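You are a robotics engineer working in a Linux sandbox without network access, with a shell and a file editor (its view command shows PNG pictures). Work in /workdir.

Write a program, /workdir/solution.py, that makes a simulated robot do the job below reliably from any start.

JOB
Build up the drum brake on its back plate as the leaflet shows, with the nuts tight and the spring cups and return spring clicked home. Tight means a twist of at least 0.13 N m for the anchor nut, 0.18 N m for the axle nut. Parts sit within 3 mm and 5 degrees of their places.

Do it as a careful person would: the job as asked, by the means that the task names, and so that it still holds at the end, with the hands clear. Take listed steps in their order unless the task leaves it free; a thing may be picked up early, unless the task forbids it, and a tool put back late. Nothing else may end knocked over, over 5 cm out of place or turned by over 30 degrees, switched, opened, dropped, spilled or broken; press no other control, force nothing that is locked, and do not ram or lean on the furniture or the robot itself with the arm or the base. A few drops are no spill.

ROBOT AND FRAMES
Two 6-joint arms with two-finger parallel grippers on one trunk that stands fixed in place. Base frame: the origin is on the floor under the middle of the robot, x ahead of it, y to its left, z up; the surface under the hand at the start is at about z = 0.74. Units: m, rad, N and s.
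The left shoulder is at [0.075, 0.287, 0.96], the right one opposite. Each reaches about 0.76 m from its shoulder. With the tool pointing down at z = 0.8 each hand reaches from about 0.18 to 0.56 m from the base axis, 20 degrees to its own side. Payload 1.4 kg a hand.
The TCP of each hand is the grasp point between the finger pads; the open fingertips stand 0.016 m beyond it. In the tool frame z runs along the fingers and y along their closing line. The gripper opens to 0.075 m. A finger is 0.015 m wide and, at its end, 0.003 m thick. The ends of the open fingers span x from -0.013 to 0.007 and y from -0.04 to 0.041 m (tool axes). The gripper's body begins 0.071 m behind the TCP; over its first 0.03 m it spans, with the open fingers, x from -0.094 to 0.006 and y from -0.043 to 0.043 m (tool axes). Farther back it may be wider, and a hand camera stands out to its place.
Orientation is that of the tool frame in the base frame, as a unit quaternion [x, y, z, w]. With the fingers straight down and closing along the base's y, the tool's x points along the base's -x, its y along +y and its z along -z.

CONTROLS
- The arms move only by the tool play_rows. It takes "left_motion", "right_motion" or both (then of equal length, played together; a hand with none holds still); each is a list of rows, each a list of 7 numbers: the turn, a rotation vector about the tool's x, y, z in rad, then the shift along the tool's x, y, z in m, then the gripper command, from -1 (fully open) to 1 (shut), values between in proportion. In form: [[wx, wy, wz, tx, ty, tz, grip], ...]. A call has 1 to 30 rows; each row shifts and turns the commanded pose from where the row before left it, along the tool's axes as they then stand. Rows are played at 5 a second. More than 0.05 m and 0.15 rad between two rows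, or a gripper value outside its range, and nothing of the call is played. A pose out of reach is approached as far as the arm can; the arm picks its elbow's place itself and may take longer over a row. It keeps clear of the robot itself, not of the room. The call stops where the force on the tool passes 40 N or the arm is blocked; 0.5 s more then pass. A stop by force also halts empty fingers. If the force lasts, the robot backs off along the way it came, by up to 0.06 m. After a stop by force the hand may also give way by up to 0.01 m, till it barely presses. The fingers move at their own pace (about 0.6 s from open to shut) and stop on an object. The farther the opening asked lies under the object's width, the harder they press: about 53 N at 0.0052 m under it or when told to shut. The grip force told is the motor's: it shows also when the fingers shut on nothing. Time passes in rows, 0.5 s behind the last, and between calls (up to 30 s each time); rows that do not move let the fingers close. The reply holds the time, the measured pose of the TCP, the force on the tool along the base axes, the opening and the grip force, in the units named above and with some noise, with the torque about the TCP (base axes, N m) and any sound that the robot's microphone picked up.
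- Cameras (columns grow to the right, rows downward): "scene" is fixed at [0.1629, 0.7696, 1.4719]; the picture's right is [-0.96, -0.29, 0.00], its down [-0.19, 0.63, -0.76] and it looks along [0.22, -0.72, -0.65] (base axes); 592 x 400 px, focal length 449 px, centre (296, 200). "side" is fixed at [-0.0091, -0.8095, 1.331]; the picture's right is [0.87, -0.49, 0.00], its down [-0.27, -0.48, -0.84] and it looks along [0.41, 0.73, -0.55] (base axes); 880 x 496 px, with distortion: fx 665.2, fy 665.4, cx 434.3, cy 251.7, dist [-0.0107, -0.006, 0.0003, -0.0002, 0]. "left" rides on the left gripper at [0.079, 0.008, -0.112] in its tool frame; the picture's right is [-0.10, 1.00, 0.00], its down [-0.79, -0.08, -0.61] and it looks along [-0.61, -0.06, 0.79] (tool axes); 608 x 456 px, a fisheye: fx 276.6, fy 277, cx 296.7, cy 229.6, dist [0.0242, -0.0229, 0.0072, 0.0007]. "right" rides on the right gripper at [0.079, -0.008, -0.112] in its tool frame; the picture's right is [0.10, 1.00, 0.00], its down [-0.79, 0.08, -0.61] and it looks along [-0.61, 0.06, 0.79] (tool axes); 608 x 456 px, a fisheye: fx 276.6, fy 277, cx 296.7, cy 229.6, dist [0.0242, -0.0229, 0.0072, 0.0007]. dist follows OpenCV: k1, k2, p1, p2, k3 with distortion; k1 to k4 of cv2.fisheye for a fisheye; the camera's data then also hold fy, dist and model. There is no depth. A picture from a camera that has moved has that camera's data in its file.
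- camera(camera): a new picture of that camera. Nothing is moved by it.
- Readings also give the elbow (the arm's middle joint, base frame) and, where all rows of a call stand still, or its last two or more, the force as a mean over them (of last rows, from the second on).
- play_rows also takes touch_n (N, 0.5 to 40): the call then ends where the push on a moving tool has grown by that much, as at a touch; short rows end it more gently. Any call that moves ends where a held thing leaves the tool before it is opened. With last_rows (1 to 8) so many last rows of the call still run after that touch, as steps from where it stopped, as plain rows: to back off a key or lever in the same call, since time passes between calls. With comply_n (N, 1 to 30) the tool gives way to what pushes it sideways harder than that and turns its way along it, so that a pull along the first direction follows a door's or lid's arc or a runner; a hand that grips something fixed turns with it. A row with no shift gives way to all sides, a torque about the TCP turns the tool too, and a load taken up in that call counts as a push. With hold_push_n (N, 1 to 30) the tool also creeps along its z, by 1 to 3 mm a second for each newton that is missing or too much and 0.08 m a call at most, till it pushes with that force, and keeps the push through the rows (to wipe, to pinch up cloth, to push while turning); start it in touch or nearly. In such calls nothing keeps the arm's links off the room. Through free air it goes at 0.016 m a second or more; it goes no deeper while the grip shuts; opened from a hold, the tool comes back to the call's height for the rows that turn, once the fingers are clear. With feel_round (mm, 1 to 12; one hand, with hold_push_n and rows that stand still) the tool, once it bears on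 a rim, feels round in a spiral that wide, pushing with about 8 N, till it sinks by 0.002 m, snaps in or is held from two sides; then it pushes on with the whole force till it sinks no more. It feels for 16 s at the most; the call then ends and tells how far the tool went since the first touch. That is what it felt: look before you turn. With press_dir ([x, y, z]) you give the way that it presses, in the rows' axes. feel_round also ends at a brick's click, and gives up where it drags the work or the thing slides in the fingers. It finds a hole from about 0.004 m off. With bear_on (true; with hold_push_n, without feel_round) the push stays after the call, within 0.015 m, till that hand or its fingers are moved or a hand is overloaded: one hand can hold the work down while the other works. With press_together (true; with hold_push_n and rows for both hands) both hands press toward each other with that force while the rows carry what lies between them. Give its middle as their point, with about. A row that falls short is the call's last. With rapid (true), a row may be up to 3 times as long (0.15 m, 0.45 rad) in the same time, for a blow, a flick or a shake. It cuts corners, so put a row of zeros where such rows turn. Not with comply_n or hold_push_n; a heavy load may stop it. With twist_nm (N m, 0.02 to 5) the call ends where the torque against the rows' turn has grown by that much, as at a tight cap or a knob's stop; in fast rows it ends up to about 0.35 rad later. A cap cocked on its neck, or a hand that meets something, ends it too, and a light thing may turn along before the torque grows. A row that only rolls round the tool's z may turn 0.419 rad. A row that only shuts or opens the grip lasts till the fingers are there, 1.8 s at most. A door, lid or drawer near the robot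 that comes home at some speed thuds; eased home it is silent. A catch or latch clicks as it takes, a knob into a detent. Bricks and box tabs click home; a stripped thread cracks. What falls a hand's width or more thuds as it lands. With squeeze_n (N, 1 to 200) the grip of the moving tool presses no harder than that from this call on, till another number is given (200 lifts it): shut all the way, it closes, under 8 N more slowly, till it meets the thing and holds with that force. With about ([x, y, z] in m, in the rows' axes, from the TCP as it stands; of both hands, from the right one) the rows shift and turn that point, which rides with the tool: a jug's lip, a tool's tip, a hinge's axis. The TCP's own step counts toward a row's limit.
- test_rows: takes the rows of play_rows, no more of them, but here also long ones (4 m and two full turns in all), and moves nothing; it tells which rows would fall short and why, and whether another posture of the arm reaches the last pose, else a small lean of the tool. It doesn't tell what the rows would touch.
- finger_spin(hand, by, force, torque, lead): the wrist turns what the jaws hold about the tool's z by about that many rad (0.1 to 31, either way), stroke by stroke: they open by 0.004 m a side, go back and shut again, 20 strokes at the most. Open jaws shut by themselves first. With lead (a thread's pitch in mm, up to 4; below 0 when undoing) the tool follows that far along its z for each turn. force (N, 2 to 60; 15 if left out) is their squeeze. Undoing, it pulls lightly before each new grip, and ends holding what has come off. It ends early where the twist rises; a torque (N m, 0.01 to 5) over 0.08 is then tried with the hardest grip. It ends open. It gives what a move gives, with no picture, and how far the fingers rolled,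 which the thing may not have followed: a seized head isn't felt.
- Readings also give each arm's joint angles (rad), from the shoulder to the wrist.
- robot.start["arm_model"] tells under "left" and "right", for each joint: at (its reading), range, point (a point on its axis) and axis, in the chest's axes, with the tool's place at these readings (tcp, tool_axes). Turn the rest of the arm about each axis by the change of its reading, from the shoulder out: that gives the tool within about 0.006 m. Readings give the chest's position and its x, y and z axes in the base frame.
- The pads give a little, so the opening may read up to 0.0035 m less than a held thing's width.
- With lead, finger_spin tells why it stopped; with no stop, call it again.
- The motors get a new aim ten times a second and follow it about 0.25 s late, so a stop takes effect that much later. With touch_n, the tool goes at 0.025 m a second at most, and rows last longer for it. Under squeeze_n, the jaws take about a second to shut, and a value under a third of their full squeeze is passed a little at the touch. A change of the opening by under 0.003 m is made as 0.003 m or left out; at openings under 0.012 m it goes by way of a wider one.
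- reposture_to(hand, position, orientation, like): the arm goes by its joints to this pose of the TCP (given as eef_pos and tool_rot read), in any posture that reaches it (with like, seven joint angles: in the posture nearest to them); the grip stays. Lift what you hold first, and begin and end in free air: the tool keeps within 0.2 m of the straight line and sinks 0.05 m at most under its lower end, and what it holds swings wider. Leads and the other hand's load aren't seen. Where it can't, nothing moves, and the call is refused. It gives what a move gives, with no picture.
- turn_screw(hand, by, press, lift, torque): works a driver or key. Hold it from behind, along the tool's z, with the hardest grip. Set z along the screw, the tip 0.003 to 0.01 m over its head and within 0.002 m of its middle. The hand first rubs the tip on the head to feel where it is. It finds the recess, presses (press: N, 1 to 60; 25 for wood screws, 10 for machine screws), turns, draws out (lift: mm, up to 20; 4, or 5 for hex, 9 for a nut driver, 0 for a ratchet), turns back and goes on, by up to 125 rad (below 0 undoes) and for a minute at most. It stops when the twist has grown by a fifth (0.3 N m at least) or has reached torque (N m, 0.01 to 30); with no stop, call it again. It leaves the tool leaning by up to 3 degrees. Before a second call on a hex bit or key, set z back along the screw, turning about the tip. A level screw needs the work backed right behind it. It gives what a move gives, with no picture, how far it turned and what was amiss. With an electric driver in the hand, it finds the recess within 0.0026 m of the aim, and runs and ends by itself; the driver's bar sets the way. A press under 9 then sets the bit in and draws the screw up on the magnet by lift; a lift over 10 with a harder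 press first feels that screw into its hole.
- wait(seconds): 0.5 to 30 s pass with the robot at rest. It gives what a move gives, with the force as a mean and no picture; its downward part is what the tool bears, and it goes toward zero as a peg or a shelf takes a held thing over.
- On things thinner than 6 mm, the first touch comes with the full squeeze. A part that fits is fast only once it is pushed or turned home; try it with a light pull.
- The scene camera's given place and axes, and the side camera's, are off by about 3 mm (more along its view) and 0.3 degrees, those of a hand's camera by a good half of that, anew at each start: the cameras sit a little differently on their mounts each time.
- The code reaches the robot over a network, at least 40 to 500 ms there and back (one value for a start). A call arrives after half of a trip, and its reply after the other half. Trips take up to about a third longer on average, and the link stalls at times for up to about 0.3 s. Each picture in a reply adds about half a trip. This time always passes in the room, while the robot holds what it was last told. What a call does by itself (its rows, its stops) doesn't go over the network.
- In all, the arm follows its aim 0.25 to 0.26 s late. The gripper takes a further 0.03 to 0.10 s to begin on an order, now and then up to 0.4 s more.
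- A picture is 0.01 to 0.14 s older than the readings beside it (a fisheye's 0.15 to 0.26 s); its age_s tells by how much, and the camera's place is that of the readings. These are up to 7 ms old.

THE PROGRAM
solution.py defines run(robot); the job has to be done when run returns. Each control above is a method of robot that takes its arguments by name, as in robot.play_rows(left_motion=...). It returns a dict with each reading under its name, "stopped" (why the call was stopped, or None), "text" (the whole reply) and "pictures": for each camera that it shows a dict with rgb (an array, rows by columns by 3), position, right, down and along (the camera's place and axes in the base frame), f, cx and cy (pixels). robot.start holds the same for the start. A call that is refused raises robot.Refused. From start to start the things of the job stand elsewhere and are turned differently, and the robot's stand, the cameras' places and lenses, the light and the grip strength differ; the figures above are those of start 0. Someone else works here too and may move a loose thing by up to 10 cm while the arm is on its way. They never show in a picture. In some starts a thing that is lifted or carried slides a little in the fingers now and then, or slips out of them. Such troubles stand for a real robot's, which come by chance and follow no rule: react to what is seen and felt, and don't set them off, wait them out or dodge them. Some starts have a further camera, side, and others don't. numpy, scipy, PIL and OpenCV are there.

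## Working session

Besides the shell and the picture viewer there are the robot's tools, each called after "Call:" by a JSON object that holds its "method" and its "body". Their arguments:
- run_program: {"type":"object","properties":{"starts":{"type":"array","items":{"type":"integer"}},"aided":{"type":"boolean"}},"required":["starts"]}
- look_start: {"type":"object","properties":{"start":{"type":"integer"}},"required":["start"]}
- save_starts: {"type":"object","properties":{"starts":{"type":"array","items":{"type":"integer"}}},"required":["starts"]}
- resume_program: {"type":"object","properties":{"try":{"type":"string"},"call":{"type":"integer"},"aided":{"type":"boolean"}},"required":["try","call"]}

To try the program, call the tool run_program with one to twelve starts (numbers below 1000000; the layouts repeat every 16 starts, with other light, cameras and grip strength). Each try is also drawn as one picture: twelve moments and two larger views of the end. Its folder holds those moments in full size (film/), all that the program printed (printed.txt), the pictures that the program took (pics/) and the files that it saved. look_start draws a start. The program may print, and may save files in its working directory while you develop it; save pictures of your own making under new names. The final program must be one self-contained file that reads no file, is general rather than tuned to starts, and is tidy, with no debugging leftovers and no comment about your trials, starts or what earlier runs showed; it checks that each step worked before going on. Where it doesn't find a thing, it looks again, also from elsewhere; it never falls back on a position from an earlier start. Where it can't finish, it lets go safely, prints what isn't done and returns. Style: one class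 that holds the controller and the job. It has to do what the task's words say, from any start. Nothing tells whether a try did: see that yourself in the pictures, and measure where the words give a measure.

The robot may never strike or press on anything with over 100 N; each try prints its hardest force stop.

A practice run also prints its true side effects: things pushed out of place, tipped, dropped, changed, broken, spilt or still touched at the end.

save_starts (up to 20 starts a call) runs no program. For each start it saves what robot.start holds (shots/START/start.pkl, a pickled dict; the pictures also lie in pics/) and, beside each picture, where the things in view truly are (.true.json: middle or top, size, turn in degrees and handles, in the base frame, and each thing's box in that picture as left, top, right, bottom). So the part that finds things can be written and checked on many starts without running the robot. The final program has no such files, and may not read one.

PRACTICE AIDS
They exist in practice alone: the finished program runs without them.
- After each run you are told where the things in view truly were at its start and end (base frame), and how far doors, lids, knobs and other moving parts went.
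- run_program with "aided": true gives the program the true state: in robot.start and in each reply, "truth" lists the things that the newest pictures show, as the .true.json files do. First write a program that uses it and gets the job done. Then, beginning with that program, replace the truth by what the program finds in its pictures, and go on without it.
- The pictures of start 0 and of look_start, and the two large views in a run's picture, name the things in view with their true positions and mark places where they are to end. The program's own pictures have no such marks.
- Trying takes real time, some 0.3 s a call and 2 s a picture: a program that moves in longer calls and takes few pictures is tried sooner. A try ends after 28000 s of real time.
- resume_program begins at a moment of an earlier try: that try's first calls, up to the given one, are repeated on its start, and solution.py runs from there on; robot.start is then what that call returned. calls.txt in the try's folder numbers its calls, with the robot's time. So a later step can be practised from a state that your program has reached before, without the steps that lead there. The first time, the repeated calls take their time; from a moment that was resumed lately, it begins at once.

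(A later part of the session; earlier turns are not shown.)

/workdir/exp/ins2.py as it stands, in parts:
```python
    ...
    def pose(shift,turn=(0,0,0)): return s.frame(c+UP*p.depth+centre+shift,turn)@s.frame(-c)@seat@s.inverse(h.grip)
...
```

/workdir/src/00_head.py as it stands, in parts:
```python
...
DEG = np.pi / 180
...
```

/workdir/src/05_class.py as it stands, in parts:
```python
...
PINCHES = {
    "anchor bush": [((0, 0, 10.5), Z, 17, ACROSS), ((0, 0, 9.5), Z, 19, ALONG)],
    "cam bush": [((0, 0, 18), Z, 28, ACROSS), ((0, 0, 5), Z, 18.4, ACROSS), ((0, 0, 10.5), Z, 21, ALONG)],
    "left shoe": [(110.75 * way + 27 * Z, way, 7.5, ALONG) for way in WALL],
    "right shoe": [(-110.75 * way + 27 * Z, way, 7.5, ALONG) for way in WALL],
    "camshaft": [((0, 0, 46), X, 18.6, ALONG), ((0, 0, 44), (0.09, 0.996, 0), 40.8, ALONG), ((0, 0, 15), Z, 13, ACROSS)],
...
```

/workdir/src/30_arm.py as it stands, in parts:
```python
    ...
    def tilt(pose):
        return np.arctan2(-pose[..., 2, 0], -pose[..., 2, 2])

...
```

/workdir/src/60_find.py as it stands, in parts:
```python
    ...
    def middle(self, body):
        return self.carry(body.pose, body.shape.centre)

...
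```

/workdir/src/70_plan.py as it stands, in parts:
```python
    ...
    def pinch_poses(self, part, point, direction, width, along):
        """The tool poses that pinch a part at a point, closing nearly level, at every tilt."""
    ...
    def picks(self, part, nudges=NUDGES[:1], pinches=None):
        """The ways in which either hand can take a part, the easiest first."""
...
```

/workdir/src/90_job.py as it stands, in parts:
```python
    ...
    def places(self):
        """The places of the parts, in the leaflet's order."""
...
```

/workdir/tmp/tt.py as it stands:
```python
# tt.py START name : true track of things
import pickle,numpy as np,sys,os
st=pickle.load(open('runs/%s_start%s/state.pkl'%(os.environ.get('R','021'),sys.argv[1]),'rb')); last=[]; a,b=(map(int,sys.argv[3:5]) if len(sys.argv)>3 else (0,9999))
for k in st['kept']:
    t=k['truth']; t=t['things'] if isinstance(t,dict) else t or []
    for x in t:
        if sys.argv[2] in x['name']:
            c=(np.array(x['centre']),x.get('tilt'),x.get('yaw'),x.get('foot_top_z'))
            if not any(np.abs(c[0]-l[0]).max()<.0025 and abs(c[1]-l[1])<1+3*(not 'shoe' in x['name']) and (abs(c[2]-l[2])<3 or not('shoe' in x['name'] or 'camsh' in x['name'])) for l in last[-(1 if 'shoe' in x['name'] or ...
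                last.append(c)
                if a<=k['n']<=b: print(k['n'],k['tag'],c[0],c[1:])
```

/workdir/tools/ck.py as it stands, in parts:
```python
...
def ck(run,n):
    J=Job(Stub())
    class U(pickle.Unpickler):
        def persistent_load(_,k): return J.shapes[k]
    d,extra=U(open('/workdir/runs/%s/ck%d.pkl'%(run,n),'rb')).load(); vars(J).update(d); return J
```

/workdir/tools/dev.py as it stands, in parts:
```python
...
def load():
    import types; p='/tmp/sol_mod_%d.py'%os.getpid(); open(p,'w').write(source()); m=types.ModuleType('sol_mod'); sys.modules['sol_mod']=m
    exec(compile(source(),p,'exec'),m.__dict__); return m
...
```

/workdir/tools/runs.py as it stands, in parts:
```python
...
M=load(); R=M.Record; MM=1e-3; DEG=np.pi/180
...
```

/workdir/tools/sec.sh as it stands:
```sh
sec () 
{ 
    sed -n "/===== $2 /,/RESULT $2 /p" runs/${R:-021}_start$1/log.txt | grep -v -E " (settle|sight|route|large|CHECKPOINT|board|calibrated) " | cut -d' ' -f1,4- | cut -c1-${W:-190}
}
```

```bash
cd /workdir; cat src/50_move.py; sed -n '/^329 /,/^346 /p' runs/026_start108/log.txt | cut -c1-170 | head -40
```

```text
    # ------------------------------------------------------------------ moving clear of things

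    def table_height(self):
        return self.plate.pose[2, 3] - PLATE_HEIGHT

    def obstacles(self, *but):
        stand = self.body("stand", self.plate.pose)
        return [body for body in (self.plate, stand, self.surroundings, *self.boards, *self.mounted, *self.loose)
                if not any(body is other for other in but)]

    def arm_balls(self, hand, joints, opening, load=None):
        """Balls that fill a hand, its forearm and what it holds: centres per posture, radii, and which are fingers."""
        fingers = self.finger_balls(opening)
        balls = np.vstack([fingers, hand.balls] + ([] if load is None else [load]))
        pose, elbow, pitch_point, roll_point = self.linkage(hand, joints)
        centres = balls[:, :3] @ np.swapaxes(pose[..., :3, :3], -1, -2) + pose[..., None, :3, 3]
        outward = pitch_point - hand.shoulder
        across = np.cross(UP, outward) / np.linalg.norm(outward[..., :2], axis=-1, keepdims=True)
        motor = roll_point + np.cross(across, roll_point - pitch_point)
        links = np.stack([motor, pitch_point] + [elbow + (pitch_point - elbow) * share for share in (0, 0.25, 0.5, 0.75)], -2)
        radii = np.r_[balls[:, 3], 0.045, np.full(5, 0.055)]
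        return np.concatenate([centres, links], -2), radii, np.arange(len(radii)) < len(fingers)

    def gaps(self, hand, joints, opening, bodies, load=None, limit=0.03, alone=False):
        """Per posture and ball, the room left to the table, the bodies, the trunk and the other arm."""
        centres, radii, fingers = self.arm_balls(hand, joints, opening, load)
        room = np.empty(centres.shape[:-1])
        for group, largest in ((radii <= 0.02, 0.02), (radii > 0.02, 0.055)):
            room[..., group] = self.distance(bodies, centres[..., group, :], limit + largest)
        room = np.minimum(room, centres[..., 2] - self.table_height())
        for front, side, top in TRUNK:
            room = np.minimum(room, np.linalg.norm(np.maximum(np.abs(centres) - [front, side, top], 0), axis=-1))
        room = np.minimum(room, np.linalg.norm(centres - hand.shoulder + UP * 0.02, axis=-1) - 0.09)
        other = self.other(hand)
        theirs, their_radii, _ = self.arm_balls(other, self.true_joints(other), other.opening)
        large = their_radii > 0.006
        if not alone and np.linalg.norm(centres[..., -6:, None, :] - theirs[-6:], axis=-1).min() < 0.45:
            for centre, radius in zip(theirs[large], their_radii[large]):
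                room = np.minimum(room, np.linalg.norm(centres - centre, axis=-1) - radius - 0.02)
        return np.minimum(room - radii, limit), fingers

    def other(self, hand):
        return self.hands[hand is self.hands[0]]

    def nearer_hand(self, body):
        return min(self.hands, key=lambda hand: np.linalg.norm(hand.shoulder - body.pose[:3, 3]))

    def load_balls(self, hand):
        """Small balls along the outlines of what the hand holds, in the tool frame."""
        if hand.held is None:
            return None
        balls = hand.held.shape.balls
        balls = balls[::max(1, len(balls) // 90)]
        return np.c_[self.carry(hand.grip, balls[:, :3]), balls[:, 3]]

    def raised(self, hand, pose, rise):
        """Joint angles along a way up from a pose that draws back toward the shoulder where reach runs out."""
        back, backs = (hand.shoulder - pose[:3, 3]) * [1, 1, 0], np.arange(0, 0.2, 0.004)
        steps = backs[:, None] * back / np.linalg.norm(back)
        way = []
        for height in np.linspace(0, rise, int(rise / 0.02) + 2):
            joints = self.solve(hand, self.frames(pose[:3, 3] + UP * height + steps, pose[:3, :3]))
            way.append(joints[np.argmax(np.minimum(self.slack(hand, joints), 0.1) - backs) if height else 0])
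        return np.array(way)

    def passage(self, hand, start, pose):
        """A way between two poses, up, across and down, as low as leaves room: the room that it lacks, and its legs with their paces."""
        bodies, load, best = self.obstacles(), self.load_balls(hand), None
        for level in (0, *np.arange(0.84, 1.05, 0.03)):
            up, down = (self.raised(hand, end, max(level - end[2, 3], 0)) for end in (start, pose))
            across = np.linspace(up[-1], down[-1], 25)
            room = self.gaps(hand, np.vstack([up, across, down[::-1]]), hand.opening, bodies, load)[0].min(1)
            ends = np.r_[room[:len(up)] - min(room[0] - 0.003, 0.012), room[-len(down):] - min(room[-1] - 0.003, 0.012)]
            travelled = np.linalg.norm(np.diff(self.forward(hand, across)[:, :3], axis=0) * [0.1, 0.1, 0.1, 1], axis=(1, 2)).sum()
            lack = -min(room[len(up):-len(down)].min() - min(0.025, 0.004 + 0.3 * travelled), ends.min())
            if best is None or lack < best[0] - 0.001:
                best = lack, [(up, 0.45), (across[[0, -1]], 1.0), (down[::-1], 0.45)]
            if lack <= 0:
                break
        return best

    def route(self, hand, pose):
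        """Rows of true joint angles to a pose, by a detour where the direct passage is too tight."""
        start = self.tool_pose(hand)
        lack, legs = self.passage(hand, start, pose)
        for stance in DETOURS:
            if lack > 5 * MM:
                via = self.stance(hand, *stance)
                first, second = self.passage(hand, start, via), self.passage(hand, via, pose)
                if max(first[0], second[0]) < lack - 3 * MM:
                    lack, legs = max(first[0], second[0]), first[1] + second[1]
        self.note("route", hand.name, -lack / MM, len(legs))  #dev
        rows = [self.spaced(hand, corners, pace) for corners, pace in legs if np.abs(corners[0] - corners[-1]).max() > 1e-4]
        return np.vstack([*rows, legs[-1][0][-1:]])

    def led(self, hand, rows):
        """Commands for rows of true joint angles, each joint led by its dead band in the way that it moves."""
        aims = self.aim_for(hand, rows)
        speed = np.diff(np.vstack([hand.joints, aims]), axis=0)
        lead, leads = np.clip((hand.command - hand.joints) / PLAY, -1, 1), []
        for step in speed:
            lead = np.clip(lead + step / (0.3 * DEG), -0.9, 0.9)
            leads.append(lead * PLAY)
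        return aims + leads

    def within_row_limits(self, hand, rows):
        """The rows, with more put between those that lie too far apart."""
        rows = np.vstack([hand.command, rows])
        while True:
            poses = self.forward(hand, rows)
            shifts = np.linalg.norm(np.diff(poses[:, :3, 3], axis=0), axis=1) / 0.048
            turns = np.linalg.norm(np.diff(poses[:, :3, :3], axis=0), axis=(1, 2)) / np.sqrt(2) / 0.143
            counts = np.maximum(shifts, turns).astype(int) + 1
            if counts.max() == 1:
                return rows[1:]
            rows = np.vstack([rows[:1]] + [np.linspace(a, b, count + 1)[1:] for a, b, count in zip(rows, rows[1:], counts)])

    def glide(self, *tracks):
        """Plays (hand, true joint angles per row) tracks through free air.

        What the hands then lag by beyond their dead bands is load or drift, and is taken into their commands."""
        self.play(*[(hand, self.led(hand, np.vstack([rows] + [rows[-1:]] * 2))) for hand, rows in tracks])
        for hand, _ in tracks:
            hand.command = hand.joints + hand.lag * PLAY

    def travel(self, hand, pose, exact=True):
        """Goes to a pose by a free way; exactly, or within a few millimetres."""
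        hand.local = np.zeros(6)
        rows = self.route(hand, pose)
        if exact:
            self.settle(hand, pose, lead=self.led(hand, rows))
        else:
            self.glide((hand, rows))

    def open_to(self, hand, opening):
        """Has the fingers take an opening with their next move, after rising as far as that needs."""
        for _ in range(3):
            room, fingers = self.gaps(hand, self.true_joints(hand)[None], opening, self.obstacles())
            if opening != hand.opening and room[0, fingers].min() < 5 * MM:
                self.rise(hand, 0.03)
        hand.opening = opening

    def stance(self, hand, x, out, z, heading, tilt):
        """A tool pose given for either hand alike: out and heading count toward the hand's own side."""
        return self.frame((x, -hand.side * out, z), self.tool_turn(-hand.side * heading * DEG, tilt * DEG))

    def move_both(self, poses):
        """Moves both hands at once, high over the table."""
        tracks = []
        for hand, pose in zip(self.hands, poses):
            hand.local = np.zeros(6)
            rows = self.spaced(hand, np.array([self.true_joints(hand), self.solve(hand, pose)]))
            tracks.append((hand, np.vstack([rows, rows[-1:]])))
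        self.glide(*tracks)

    def park(self, hand):
        pose = self.stance(hand, *PARKED)
        if np.linalg.norm(self.tool_pose(hand)[:3, 3] - pose[:3, 3]) > 0.04:
            self.travel(hand, pose, exact=False)

    def survey(self):
        """Pictures of the whole table from both hands, which keep apart by going round in opposite senses."""
        views = []
        for number, stances in enumerate(zip(SURVEY, SURVEY[::-1])):
            for hand in self.hands:
                hand.opening = FULL_OPENING if number < 3 else 0.0
            self.move_both([self.stance(hand, *stance) for hand, stance in zip(self.hands, stances)])
            views += [self.look(hand) for hand in self.hands]
        return views

    def get_bearings(self):
        """Finds the plate and calibrates the cameras and arms; gives the views of the table."""
        self.move_both([self.stance(hand, *PARKED) for hand in self.hands])
        self.find_plate()
        views = self.survey()
        for hand in self.hands:
            self.calibrate_mount(hand, [view for view in views if view.hand is hand and view.width > FULL_OPENING - MM])
        for view in views:
            self.mask_gripper(view)
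        self.calibrate(views)
        self.move_both([self.stance(hand, *PARKED) for hand in self.hands])
        for hand in self.hands:
            views += self.circle_plate(hand)
            self.park(hand)
        self.calibrate_arms(self.sightings, True)
        for view in views:
            self.repose(view)
        return views

    def circle_plate(self, hand):
        """Close views of the plate from several sides."""
        centre, views = self.plate.pose[:3, 3], []
        bearing = np.arctan2(*(centre - hand.shoulder)[1::-1])
        for turn, tilt in ((-50, 20), (0, 40), (0, 5), (50, 20)):
            heading = bearing + turn * DEG
            backs = np.arange(0.0, 0.2, 0.01)[:, None] * [np.cos(bearing), np.sin(bearing), 0]
            poses = self.frames(centre + UP * 0.135 - backs, self.tool_turn(heading, tilt * DEG))
            reachable = np.flatnonzero(self.slack(hand, self.solve(hand, poses)) > 0.12)
            if len(reachable):
                self.travel(hand, poses[reachable[0]])
                views.append(self.look(hand))
                sighting = self.sight_plate(views[-1], 10)
                views[-1].fields = None
                self.sightings += [sighting] if sighting else []
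        return views

329 1000 1269 pecked [-2.61 -0.45 -5.40]
329 1000 1269 LOST camshaft 18.4
329 1000 1269 PUT False
332 1004 1273 sight left 0.23 1677 [0.47 -1.02 -0.64] [-0.185 0.3336 -0.0055]
332 1004 1273 located 0.23 [0.3051 -0.9226 -0.1516]
332 1004 1273 check camshaft [-0.0616 -0.038 -0.0606 -0.0512 -0.0863 -0.0315 0.0131 0.0103] [-0.76 -0.21 21.93] [-0.0652 -0.0066 -0.4591]
332 1004 1274 route left 4.94 3
334 1010 1278 sight left 0.299 1813 [-0.2546 0.9794 0.4574] [0.5458 -0.2855 0.1604]
334 1010 1278 located 0.299 [-0.4607 -0.4565 -0.2819]
334 1010 1279 route left 2.88 3
336 1014 1282 sight left 0.296 1833 [-0.5071 0.8554 -0.174] [0.3276 0.201 0.5151]
336 1014 1282 located 0.296 [0.2905 0.659 0.0441]
336 1014 1284 check camshaft [-0.044 -0.0192 -0.0692 -0.0655 -0.0726 -0.0571 -0.0536 -0.0149] [-0.98 -0.09 22.23] [0.0156 0.0668 0.3159]
336 1014 1284   TRUE flanged cam bush [-0.86 -0.32 -12.82] 0 43
336 1014 1284   TRUE brake camshaft [1.14 -9.32 17.18] 25 -16
336 1014 1284 NOT SEATED
336 1014 1284 route left 3.34 3
337 1020 1287 route right 3 3
339 1025 1292 route right 4.12 3
341 1030 1320 large camshaft [0.5765 -0.1506 0.7519] -0.027
341 1030 1320 large camshaft [0.6068 -0.1734 0.7745] 0.0923
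341 1030 1369 large camshaft [0.5678 -0.1571 0.7615] 0.0749
341 1030 1370 large camshaft [0.6164 -0.1706 0.7665] 0.0917
341 1030 1370 large camshaft [0.5979 -0.162 0.762] 0.0382
341 1030 1377 large camshaft [0.5654 -0.0368 0.8167] 0.0529
341 1030 1377 large camshaft [0.5647 -0.0345 0.8198] 0.0394
341 1030 1377 large camshaft [0.5667 -0.0336 0.8152] 0.00964
341 1030 1378 large camshaft [0.568 -0.0305 0.8168] 0.0325
341 1030 1378 large camshaft [0.5374 -0.1479 0.8173] -0.00991
341 1030 1378 large camshaft [0.5383 -0.1471 0.8148] -0.0236
341 1030 1378 large camshaft [0.5448 -0.1462 0.8124] 0.0188
341 1030 1379 large camshaft [0.536 -0.1402 0.8202] -0.00313
341 1030 1379 large camshaft [0.5283 0.007 0.8328] -0.0503
341 1030 1379 large camshaft [0.5306 0.0115 0.8294] -0.0767
341 1030 1379 large camshaft [0.5259 0.0073 0.8355] 0.0394
341 1030 1379 large camshaft [0.5206 0.0031 0.8373] 0.0119
341 1030 1380 large camshaft [0.4958 0.0214 0.8356] -0.0826
341 1030 1380 large camshaft [0.4963 0.0274 0.8315] -0.15
341 1030 1380 large camshaft [0.4961 0.0209 0.8374] -0.119
341 1030 1380 large camshaft [0.4981 0.025 0.8327] -0.276
```

```bash
cd /workdir; cat tmp/z.py | head -40; ls runs/026_start108/pics | sed 's/\.\(png\|json\)//' | uniq | tr '\n' ' ' | cut -c1-1500; sed -n '/^299 /,/^329 /p' runs/026_start108/log.txt | cut -c1-170 | grep -v -E "route|sight"
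```

```text
# z.py RUN half x y z(plate frame mm) n...
import sys; sys.path.insert(0,'/workdir/tools')
from runs import *
run='runs/'+sys.argv[1]; half=float(sys.argv[2]); p=np.array(list(map(float,sys.argv[3:6])))*MM; ns=list(map(int,sys.argv[6:]))
K=[k['n'] for k in pickle.load(open(run+'/state.pkl','rb'))['kept']]; ns=[min(K,key=lambda k:abs(k-n)) for n in ns]
J,V,T=loadrun(run,repose=False,only=lambda k:k['n'] in ns); ims=[]
for v in V:
    im=zoom(J,v,J.carry(J.plate.pose,p) if not os.environ.get('ABS') else p,half/1000,int(os.environ.get('PX',300))).copy(); cv2.putText(im,'%d %s'%(v.n,v.tag),(3,14),0,.5,(0,0,255),1); ims.append(im)
c=int(os.environ.get('C',4)); ims+=[ims[0]*0]*(-len(ims)%c if len(ims)>c else 0); cv2.imwrite('tmp/m.png',np.vstack([np.hstack(ims[i:i+c]) for i in range(0,len(ims),c)]))
000_left 000_right 000_scene 000_side 002_scene 005_left 006_right 008_left 009_right 012_left 013_right 015_left 016_right 019_left 020_right 022_left 023_right 026_left 027_right 029_left 030_right 033_left 034_right 043_left 047_left 051_left 054_left 058_right 061_right 064_right 067_right 071_right 073_right 076_right 084_right 090_right 092_right 109_right 112_left 115_left 118_left 126_left 131_left 134_left 150_left 153_left 155_left 160_left 167_left 169_left 173_left 180_left 183_left 186_left 194_left 205_left 208_left 212_left 219_left 223_left 229_left 243_left 245_left 247_left 249_left 256_left 259_left 261_left 278_left 282_right 284_right 287_right 293_right 299_right 301_right 318_right 321_left 323_left 328_left 334_left 336_left 338_left 345_left 351_left 356_left 365_left 375_left 380_left 382_left 384_left 387_right 389_right 392_right 394_right 396_right 398_right 401_left 403_left 406_right 408_right 411_right 413_right 416_left 418_left 420_left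 422_left 424_left 426_left 428_left 430_left 432_left 434_left 436_left 439_right 441_right 444_right 446_right 448_right 450_right 452_right 454_right 456_right 458_right 460_right 462_right 465_right 468_left 470_left 472_left 474_left 477_right 479_right 481_right 483_right 487_left 489_left 491_left 493_left 495_left 497_left 499_left 501_left 503_left 505_left 507_left 510_right 512_right 514_right 516_right 518_right 520_right 522_right 524_right 526_right 529_right 531_right 533_right 535_right 537_righ
299 891 1159 held camshaft [0.42 0.37 0.35 0.34 0.13 0.06] [-0.86 0.01 0.34 -0.49 -0.87 0.65]
301 901 1165 settle left [-0.03 -0.21 1.17 0.39 1.26 -0.08] [-1.84 5.53 -6.90]
302 905 1168 settle left [0.04 0.71 -4.65 2.61 0.87 -0.35] [5.69 -0.84 14.44]
303 908 1171 settle left [-0.13 0.68 -0.79 0.63 0.33 -0.20] [1.07 2.30 -3.78]
304 913 1173 settle left [-0.03 0.73 -2.14 1.08 0.07 -0.20] [2.25 -0.63 3.15]
305 913 1175 located 0.279 [-0.9166 -0.6044 -0.1574]
305 913 1175 held camshaft [0.32 0.27 0.22 0.18 0.14 0.11] [-0.33 0.07 -0.26 -0.49 -0.55 0.67]
305 913 1175 offset [-2.98 6.53 26.72]
306 917 1180 settle left [0.06 -0.85 3.09 -1.36 -0.25 -0.12] [-4.25 0.86 -6.70]
307 921 1183 settle left [0.14 -0.03 -1.56 0.41 0.01 0.54] [1.84 -3.15 8.47]
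308 926 1187 settle left [-0.06 0.79 -0.05 0.12 -0.78 -0.10] [-2.62 -0.12 -6.96]
309 930 1192 settle left [-0.03 -2.35 3.65 -2.23 -0.11 0.11] [0.18 -0.17 6.48]
310 930 1193 located 0.295 [1.72 -0.91 -0.04]
310 930 1193 held camshaft [0.33 0.28 0.18 0.14 0.12 0.08] [-0.99 0.04 0.29 -0.25 -0.88 0.33]
310 930 1193 offset [-2.91 -1.37 11.64]
311 935 1198 settle left [0.07 0.31 1.39 -0.60 0.05 0.45] [-4.60 1.48 -10.72]
312 939 1201 settle left [0.03 0.18 -1.31 0.65 0.07 -0.05] [2.49 -1.41 4.49]
313 943 1204 settle left [-0.10 0.12 0.27 -0.27 -0.01 -0.01] [0.38 1.08 -2.69]
314 946 1207 touched [-0.13 -4.06 1.37] [0.0815 0.9967 0]
315 953 1217 swept [10.09 4.92 1.75]
316 956 1221 lowered [14.65 4.25 20.74] 12
318 958 1225 located 0.195 [5.98 -1.65 -0.22]
318 958 1225 held camshaft [0.18 0.14 0.13 0.10 0.08 0.06] [-0.60 -0.16 -1.77 0.08 1.64 -0.10]
319 964 1230 settle left [0.15 0.31 0.47 0.00 0.29 -0.04] [-2.75 0.61 -7.10]
320 968 1232 settle left [0.03 -0.03 -1.10 0.72 0.24 0.00] [2.59 -1.10 4.97]
321 972 1235 settle left [-0.05 0.09 0.97 -0.39 0.06 0.07] [-2.29 2.18 -6.82]
322 976 1238 settle left [-0.00 -0.38 -0.13 -0.09 0.11 0.19] [1.63 -0.66 4.26]
323 980 1241 touched [-1.28 7.36 -11.91] [-0.9967 0.0815 0]
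324 986 1250 swept [12.35 9.38 -9.19]
325 989 1252 lowered [20.77 11.75 15.86] 12
327 992 1261 located 0.294 [-0.24 -1.36 -0.47]
327 992 1261 held camshaft [0.27 0.23 0.18 0.15 0.07 0.04] [-0.35 0.01 -2.11 0.09 2.89 -0.11]
328 996 1264 stopped stopped in row 9 (left hand): the force on the tool passed its limit at 40 N (the readings are from after the stop); the commanded pose is now the me
329 1000 1269 pecked [-2.61 -0.45 -5.40]
```

```bash
cd /workdir; export OMP_NUM_THREADS=1 OPENBLAS_NUM_THREADS=1; cat > tmp/kj.py <<'E'
import sys,pickle,numpy as np
np.set_printoptions(precision=2,suppress=True,linewidth=200)
K=pickle.load(open('runs/'+sys.argv[1]+'/state.pkl','rb'))['kept']
a,b=int(sys.argv[2]),int(sys.argv[3])
for k in K:
    if a<=k['n']<=b: print(k['n'],k.get('tag'),k.get('hand'),np.array(k['joints']), k.get('width'))
print(K[0].keys())
E
python tmp/kj.py 026_start108 278 345; PX=330 python tmp/z.py 026_start108 60 82 0 25 305 310 318 327 332 334 336 339
```

```text
279 inspect camshaft left [ 0.22  0.92  1.    1.03  1.44 -0.58] 0.0746
283 take camshaft left [ 0.2   0.43  2.04 -0.05  1.67  0.22] 0.0366
289 inspect camshaft left [0.09 0.92 1.03 1.02 1.64 0.68] 0.075
291 inspect camshaft left [ 0.22  0.93  1.01  1.04  1.43 -0.58] 0.075
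293 take camshaft left [-0.07  0.95  1.15  1.23  0.68 -1.79] 0.059
299 mount camshaft left [-0.08  0.93  1.16  1.24  0.68 -1.78] 0.0396
305 mount camshaft left [ 0.49  1.17  0.55  0.96  0.75 -0.93] 0.0396
310 mount camshaft left [ 0.5   1.24  0.47  0.96  0.76 -0.92] 0.0396
318 mount camshaft left [ 0.48  1.3   0.35  1.02  0.75 -0.95] 0.0392
327 mount camshaft left [ 0.45  1.24  0.51  0.92  0.71 -0.98] 0.0388
332 check camshaft left [ 0.49  1.2   0.45  1.    0.72 -0.91] 0.0342
334 check camshaft left [0.73 1.06 0.81 0.75 1.86 0.57] 0.0
336 check camshaft left [ 0.61  0.99  0.93  0.62  1.31 -0.27] 0.0
339 inspect camshaft right [ 0.42  1.    0.9   0.91  1.29 -0.68] 0.075
341 inspect camshaft right [0.46 0.97 0.94 0.93 1.86 0.67] 0.075
343 inspect roller right [ 0.11  1.08  0.78  1.    1.36 -0.65] 0.075
345 inspect roller right [0.1  1.08 0.81 0.99 1.8  0.67] 0.075
dict_keys(['n', 'hand', 'joints', 'lag', 'width', 'pose', 'tag', 'held', 'grip', 'grasp', 'local', 'truth', 'mounted', 'loose'])
```

View /workdir/tmp/m.png

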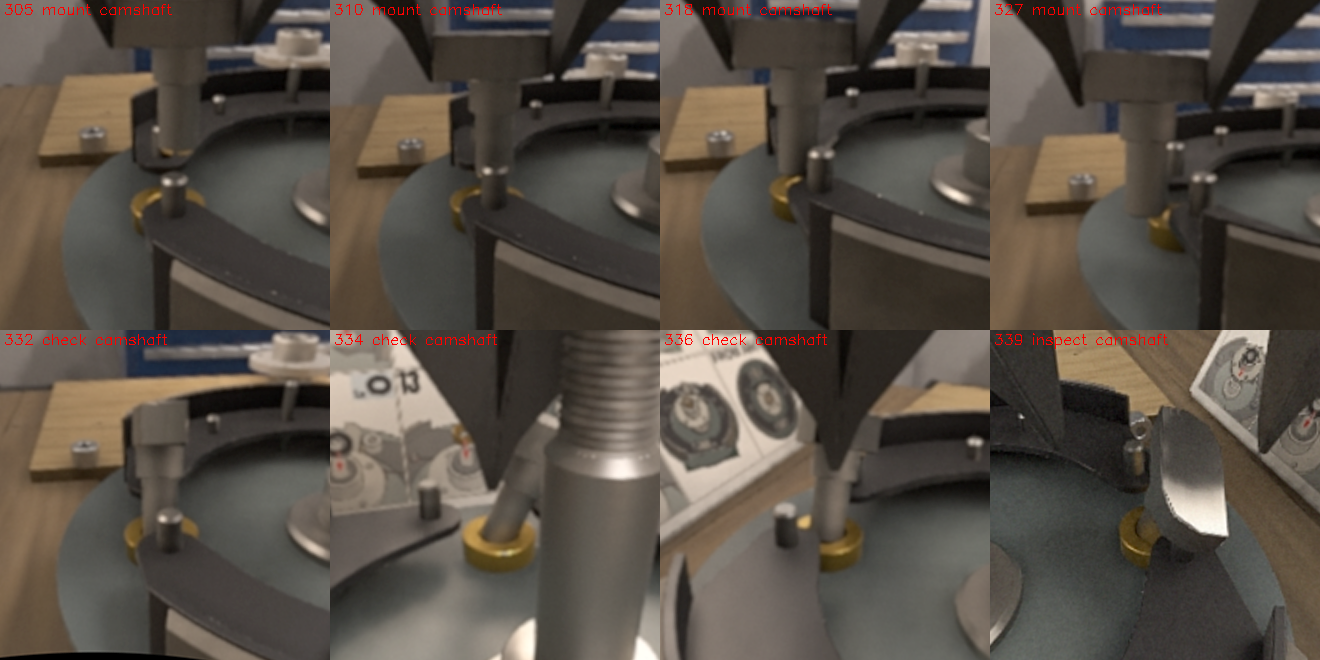

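```bash
cd /workdir; export OMP_NUM_THREADS=1 OPENBLAS_NUM_THREADS=1; sed -n '/===== 18 /,/RESULT 18 /p' runs/026_start110/log.txt | cut -c1-150 | grep -v -E " (sight|route) " | head -30; python tmp/kj.py 026_start110 1351 1356;  python tmp/tt.py 110 "axle nut" 2>&1 | R=026 head; ABS=1 PX=330 python tmp/z.py 026_start110 50 621 -236 755 1353 1355 20 26
```

```text
1351 3967 4710 ===== 18 axle nut
1355 3977 4719 inspected axle nut [0.6214 -0.2361 0.7546] 37.8 0.355 axle nut/39:0.35 axle nut/72:0.22 axle nut/90:0.14
1355 3977 4719 plan axle nut None False
1447 4123 4852 RESULT 18 axle nut False 156
1351 check washer right [ 0.4   0.94  0.64  1.13  1.5  -0.08] 0.0504
1353 inspect axle nut right [ 0.06  1.13  0.77  0.79  1.28 -0.48] 0.0745
1355 inspect axle nut right [0.17 1.12 0.86 0.78 1.9  0.71] 0.0745
dict_keys(['n', 'hand', 'joints', 'lag', 'width', 'pose', 'tag', 'held', 'grip', 'grasp', 'local', 'truth', 'mounted', 'loose'])
Traceback (most recent call last):
  File "/workdir/tmp/tt.py", line 3, in <module>
    st=pickle.load(open('runs/%s_start%s/state.pkl'%(os.environ.get('R','021'),sys.argv[1]),'rb')); last=[]; a,b=(map(int,sys.argv[3:5]) if len(sys.argv)>3 else (0,9999))
                   ~~~~^^^^^^^^^^^^^^^^^^^^^^^^^^^^^^^^^^^^^^^^^^^^^^^^^^^^^^^^^^^^^^^^^^^^^^^^^^
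FileNotFoundError: [Errno 2] No such file or directory: 'runs/021_start110/state.pkl'
```

View /workdir/tmp/m.png

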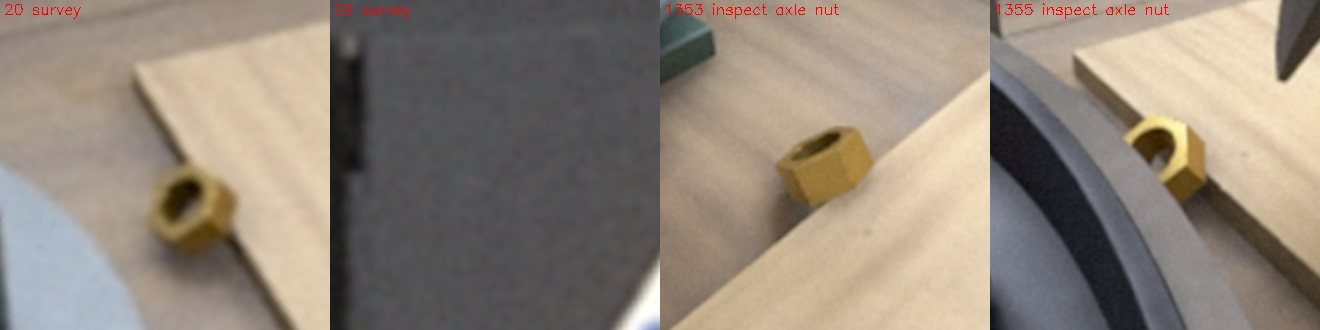

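```bash
cd /workdir; export OMP_NUM_THREADS=1 OPENBLAS_NUM_THREADS=1; cat tools/ck.py; cat tmp/q7.py; ls runs/026_start110/*.pkl runs/026_start109/*.pkl runs/026_start104/*.pkl runs/026_start100/*.pkl | tr '\n' ' '; R=026 python tmp/tt.py 110 "axle" | head -5; cat tools/runs.py
```

```text
# load a checkpoint offline: J=ck('021_start93',513)
import sys; sys.path.insert(0,'/workdir/tools')
from runs import *
def ck(run,n):
    J=Job(Stub())
    class U(pickle.Unpickler):
        def persistent_load(_,k): return J.shapes[k]
    d,extra=U(open('/workdir/runs/%s/ck%d.pkl'%(run,n),'rb')).load(); vars(J).update(d); return J
import sys,time; sys.path.insert(0,'/workdir/tools')
from ck import *
for run,n in (('025_start84',701),('021_start93',513)):
    J=ck(run,n); J.spent=[]
    for h in J.hands: h.planned=None
    p=list(J.places())[7]
    part=max([b for b in J.loose if b.kind=='roller'],key=lambda b:b.score); print(J.middle(part),part.seen,len(J.picks(part,M.NUDGES)))
    t=time.time(); pick,stage=J.best_plan(part,p); print(pick and (pick.hand.name,J.tilt(pick.pose)/DEG),stage is not None and stage[:3,3],J.least,time.time()-t)
runs/026_start100/ck1017.pkl runs/026_start100/ck1175.pkl runs/026_start100/ck118.pkl runs/026_start100/ck1257.pkl runs/026_start100/ck1382.pkl runs/026_start100/ck1429.pkl runs/026_start100/ck1461.pkl runs/026_start100/ck1635.pkl runs/026_start100/ck179.pkl runs/026_start100/ck219.pkl runs/026_start100/ck257.pkl runs/026_start100/ck307.pkl runs/026_start100/ck352.pkl runs/026_start100/ck455.pkl runs/026_start100/ck513.pkl runs/026_start100/ck56.pkl runs/026_start100/ck730.pkl runs/026_start100/ck89.pkl runs/026_start100/ck900.pkl runs/026_start100/ck935.pkl runs/026_start100/state.pkl runs/026_start104/ck1095.pkl runs/026_start104/ck1125.pkl runs/026_start104/ck1243.pkl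 runs/026_start104/ck135.pkl runs/026_start104/ck1381.pkl runs/026_start104/ck1423.pkl runs/026_start104/ck1460.pkl runs/026_start104/ck214.pkl runs/026_start104/ck295.pkl runs/026_start104/ck377.pkl runs/026_start104/ck438.pkl runs/026_start104/ck56.pkl runs/026_start104/ck89.pkl runs/026_start104/ck947.pkl runs/026_start104/state.pkl runs/026_start109/ck1169.pkl runs/026_start109/ck1201.pkl runs/026_start109/ck121.pkl runs/026_start109/ck1237.pkl runs/026_start109/ck1264.pkl runs/026_start109/ck1288.pkl runs/026_start109/ck1426.pkl runs/026_start109/ck1475.pkl runs/026_start109/ck192.pkl runs/026_start109/ck229.pkl runs/026_start109/ck266.pkl runs/026_start109/ck485.pkl runs/026_start109/ck544.pkl runs/026_start109/ck55.pkl runs/026_start109/ck692.pkl runs/026_start109/ck724.pkl runs/026_start109/ck86.pkl runs/026_start109/ck959.pkl runs/026_start109/state.pkl runs/026_start110/ck1004.pkl runs/026_start110/ck1061.pkl runs/026_start110/ck1141.pkl runs/026_start110/ck1175.pkl runs/026_start110/ck1212.pkl runs/026_start110/ck1272.pkl runs/026_start110/ck1319.pkl runs/026_start110/ck134.pkl runs/026_start110/ck1351.pkl runs/026_start110/ck1447.pkl runs/026_start110/ck193.pkl runs/026_start110/ck234.pkl runs/026_start110/ck278.pkl runs/026_start110/ck390.pkl runs/026_start110/ck518.pkl runs/026_start110/ck61.pkl runs/026_start110/ck685.pkl runs/026_start110/ck729.pkl runs/026_start110/ck866.pkl runs/026_start110/ck94.pkl runs/026_start110/state.pkl 4 survey [ 0.425 -0.304  0.762] (0, -90.0, [0.76, 0.764])
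1331 mount washer [ 0.423 -0.304  0.798] (0, -90.0, [0.796, 0.8])
1334 mount washer [ 0.554 -0.077  0.911] (1, -134.0, [0.909, 0.914])
1337 mount washer [ 0.553 -0.075  0.892] (0, -135.0, [0.89, 0.894])
1351 check washer [ 0.554 -0.076  0.87 ] (0, -135.0, [0.868, 0.872])
import sys; sys.path.insert(0,'/workdir/tools')
from dev import *
M=load(); R=M.Record; MM=1e-3; DEG=np.pi/180
class Stub:
    def __init__(s): s.start=pickle.load(open('/workdir/shots/0/start.pkl','rb'))
class Job(M.BrakeBuilder):
    def note(s,*a):
        if s.verbose: print(*[np.round(x,3) if isinstance(x,(float,np.ndarray,np.floating)) else x for x in a])
    def keep(s,v): pass
    verbose=False
_sh=None
def loadrun(run,repose=True,only=None,tail=False):
    global _sh
    if _sh is not None: Job.make_shapes=lambda s:_sh
    J=Job(Stub()); _sh=J.shapes; st=pickle.load(open(run+'/state.pkl','rb')); J.plate.pose=J.surroundings.pose=st['plate']; J.plate_guess=st['plate'][:3,3].copy(); H={h.name:h for h in J.hands}
    for n,h in H.items():
        h.model,h.mount=st['hands'][n]
        if len(h.model)>18: J.set_model(h,np.r_[h.model,np.zeros(23-len(h.model))])
    J.sightings=[R(**{**x,'hand':H[x['hand']]}) for x in st['sightings']]
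    V=[]; T={}; J.boards=[J.body(*b) for b in st.get('boards',[])]
    F=sorted([f for f in glob.glob(run+'/pics/*.png') if f.endswith(('left.png','right.png')) and not os.path.basename(f).startswith('000')],key=lambda f:int(os.path.basename(f).split('_')[0]))
    for k,f in zip(st['kept'],F[len(F)-len(st['kept']):] if tail else F):
        assert k['hand'] in f; f=[f]
        if only and not only(k): continue
        v=J.make_view(pic(f[0])); v.__dict__.update(k); v.hand=H[k['hand']]; v.lit=v.free.copy(); J.mask_gripper(v); v.f=f[0]
        if repose: J.repose(v)
        V.append(v); t=k['truth']
        for t in (t['things'] if isinstance(t,dict) else t or []): T[t['name'],tuple(t['centre'])]=t
    return J,V,list(T.values())
def zoom(J,v,c,half,px=300,gamma=0.8):
    # perspective crop looking at point c, up = world z
    d=c-v.pose[:3,3]; d/=np.linalg.norm(d); r=np.cross(d,[0,0,1]); r/=np.linalg.norm(r); u=np.cross(d,r); a=np.linspace(-half,half,px); A,B=np.meshgrid(a,a)
    im=J.sample(v.rgb,J.project(v,c+A[...,None]*r+B[...,None]*u),cv2.INTER_CUBIC)[:,:,::-1]
    return (255*(im/255.)**gamma).astype(np.uint8)
def ortho(J,v,pose,x0,x1,y0,y1,z=0,ppm=4,grid=10,gamma=0.8):
    # top view in the frame 'pose' (mm); x up, y left
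    xs=np.arange(x1,x0,-1/ppm); ys=np.arange(y1,y0,-1/ppm); Y,X=np.meshgrid(ys,xs)
    im=J.sample(v.rgb,J.project(v,J.carry(pose,np.stack([X,Y,0*X+z],-1)*MM)),cv2.INTER_CUBIC)[:,:,::-1]
    im=(255*(im/255.)**gamma).astype(np.uint8).copy()
    if grid:
        for x in range(int(np.ceil(x0/grid))*grid,int(x1)+1,grid):
            for y in range(int(np.ceil(y0/grid))*grid,int(y1)+1,grid):
                cv2.circle(im,(int(round((y1-y)*ppm)),int(round((x1-x)*ppm))),2 if x%50==0 and y%50==0 else 1,(0,255,255),-1)
            if x%(2*grid)==0: cv2.putText(im,str(x),(0,int((x1-x)*ppm)+4),0,.4,(0,0,255),1)
        for y in range(int(np.ceil(y0/grid))*grid,int(y1)+1,grid):
            if y%(2*grid)==0: cv2.putText(im,str(y),(int((y1-y)*ppm)-10,10),0,.4,(0,0,255),1)
    return im
def withfound(s,only=lambda k:k['tag']=='survey'):
    J,V,T=loadrun('runs/009_start%d'%s,only=only); f=pickle.load(open('tmp/found%d.pkl'%s,'rb'))
    J.boards=[J.body(*b) for b in f['boards']]; J.loose=[J.body(*b[:2]) for b in f['B'][:5]]
    for h,m in zip(J.hands,f['models']): h.model=m
    for v in V: J.repose(v)
    for v,p in zip([v for v in V if v.tag=='survey'],f['poses']): v.pose=p
    return J,V,T
```

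```bash
cd /workdir; export OMP_NUM_THREADS=1 OPENBLAS_NUM_THREADS=1; cat > tmp/q8.py <<'E'
import sys,time; sys.path.insert(0,'/workdir/tools')
from ck import *
np.set_printoptions(precision=3,suppress=True,linewidth=200)
J=ck('026_start110',1447); J.spent=[]
p=list(J.places())[18]
for b in J.loose: print(b.kind,J.middle(b),b.seen,round(b.score,2))
part=[b for b in J.loose if b.kind=='axle nut'][0]
print(part.pose)
for pin in M.PINCHES['axle nut']:
    d=part.pose[:3,:3]@np.array(pin[1]); P=J.pinch_poses(part,*pin); print(pin[2],d,len(P))
P=J.picks(part,M.NUDGES); print(len(P))
for k in P[:10]: print(k.hand.name,k.width,J.tilt(k.pose)/DEG,k.strain,k.pose[2,1])
E
python tmp/q8.py; grep -n "hex\|nut" runs/026_start110/printed.txt | head -5;  R=026 python tmp/tt.py 110 "axle nut" | head -5; cat tmp/tt.py
```

```text
axle nut [ 0.621 -0.236  0.755] True 0.36
[[ 0.539 -0.842  0.004  0.621]
 [ 0.664  0.429  0.612 -0.24 ]
 [-0.518 -0.328  0.79   0.749]
 [ 0.     0.     0.     1.   ]]
24 [ 0.539  0.664 -0.518] 0
24 [-0.459  0.703 -0.542] 0
24 [-0.999  0.039 -0.025] 54
27.7 [-0.842  0.429 -0.328] 0
13 [0.004 0.612 0.79 ] 0
0
1:failed 18 axle nut
# tt.py START name : true track of things
import pickle,numpy as np,sys,os
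st=pickle.load(open('runs/%s_start%s/state.pkl'%(os.environ.get('R','021'),sys.argv[1]),'rb')); last=[]; a,b=(map(int,sys.argv[3:5]) if len(sys.argv)>3 else (0,9999))
for k in st['kept']:
    t=k['truth']; t=t['things'] if isinstance(t,dict) else t or []
    for x in t:
        if sys.argv[2] in x['name']:
            c=(np.array(x['centre']),x.get('tilt'),x.get('yaw'),x.get('foot_top_z'))
            if not any(np.abs(c[0]-l[0]).max()<.0025 and abs(c[1]-l[1])<1+3*(not 'shoe' in x['name']) and (abs(c[2]-l[2])<3 or not('shoe' in x['name'] or 'camsh' in x['name'])) for l in last[-(1 if 'shoe' in x['name'] or 'camsh' in x['name'] else 3):]):
                last.append(c)
                if a<=k['n']<=b: print(k['n'],k['tag'],c[0],c[1:])
```

```bash
cd /workdir; export OMP_NUM_THREADS=1 OPENBLAS_NUM_THREADS=1; . tools/sec.sh; R=026 W=170 sec 109 7 | grep -v stock | head -50; grep -E "stock roller|inspected roller" runs/026_start109/log.txt | head -12 | cut -c1-150; R=026 python tmp/tt.py 109 "roller" | head -12
```

```text
544 ===== 7 roller
549 inspected roller [0.7482 0.2987 0.7473] 0 0.508 roller/0:0.51 cup/0:0.29 cup/0:0.29
549 plan roller None False
554 inspected cup [0.3835 -0.0239 0.7451] 0 0.541 cup/0:0.54 cup/180:0.42 cup/180:0.42
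558 inspected anchor nut [0.5859 -0.3197 0.7577] 0 0.774 anchor nut/0:0.77 cup/180:0.48 cup/180:0.48
563 inspected cup [0.6204 0.2281 0.7572] 0 0.553 cup/0:0.55 cup/180:0.42 cup/180:0.42
567 inspected anchor nut [0.4097 0.447 0.7449] 0 0.599 anchor nut/0:0.59 cup/180:0.40 cup/180:0.40
572 inspected washer [0.4441 -0.2403 0.7652] 0 0.662 washer/0:0.66 cup/90:0.04 anchor nut/90:0.00
618 spring [2.01 -2.61 -19.92 -34.43 -16.59 -32.65 -25.63 -15.70 -2.15 -1.58 -5.89 -18.58 -10.30 -11.69 -1.97]
664 spring [-0.18 -4.12 -22.43 -22.06 -14.92 -23.32 -23.13 -7.21 -3.18 -3.13 -6.47 -10.94 -11.59 -16.11 -3.27]
668 inspected cup [0.384 -0.0253 0.7463] 0 0.576 cup/0:0.57 cup/180:0.42 anchor nut/0:0.31
673 inspected cup [0.6205 0.2271 0.7573] 0 0.546 cup/0:0.55 cup/180:0.38 anchor nut/0:0.34
682 inspected anchor nut [0.5855 -0.3203 0.7577] 0 0.767 anchor nut/0:0.76 cup/180:0.47 cup/180:0.46
687 inspected anchor nut [0.4098 0.4478 0.7452] 1.21e-06 0.606 anchor nut/0:0.60 cup/180:0.40 cup/180:0.40
692 inspected washer [0.4438 -0.2402 0.7655] 0 0.667 washer/0:0.66 cup/90:-0.00 cup/90:-0.03
692 RESULT 7 roller False 326
55 123 508 stock roller [0.6655 -0.2565 0.7595] 0 {'anchor nut': 0.33, 'cup': 0.29, 'roller': 0.65}
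55 123 508 stock roller [0.7445 0.2979 0.7477] 0 {'anchor nut': 0.25, 'roller': 0.53, 'cup': 0.31}
489 1446 1696 inspected roller [0.6647 -0.2559 0.7599] 1.21e-06 0.515 roller/0:0.51 anchor nut/0:0.10 anchor nut/0:0.09
549 1624 1876 inspected roller [0.7482 0.2987 0.7473] 0 0.508 roller/0:0.51 cup/0:0.29 cup/0:0.29
664 1848 2095 stock roller [0.5281 -0.1331 0.8027] 90 {'washer': -0.36, 'roller': 0.1, 'cup': 0.08, 'anchor nut': 0.08}
4 survey [0.744 0.299 0.747] (0, 73.0, [0.74, 0.754])
4 survey [ 0.664 -0.255  0.759] (0, 180.0, [0.752, 0.766])
499 mount roller [ 0.661 -0.255  0.79 ] (1, 180.0, [0.783, 0.797])
504 mount roller [ 0.636 -0.002  0.85 ] (1, -135.0, [0.842, 0.857])
506 mount roller [0.744 0.299 0.747] (0, 73.0, [0.74, 0.754])
506 mount roller [ 0.638 -0.003  0.838] (1, -135.0, [0.83, 0.845])
522 check roller [ 0.637 -0.004  0.816] (0, -134.0, [0.809, 0.823])
1337 mount return spring [ 0.636 -0.001  0.816] (0, -133.0, [0.809, 0.823])
1342 mount return spring [0.744 0.299 0.747] (0, 73.0, [0.74, 0.754])
```

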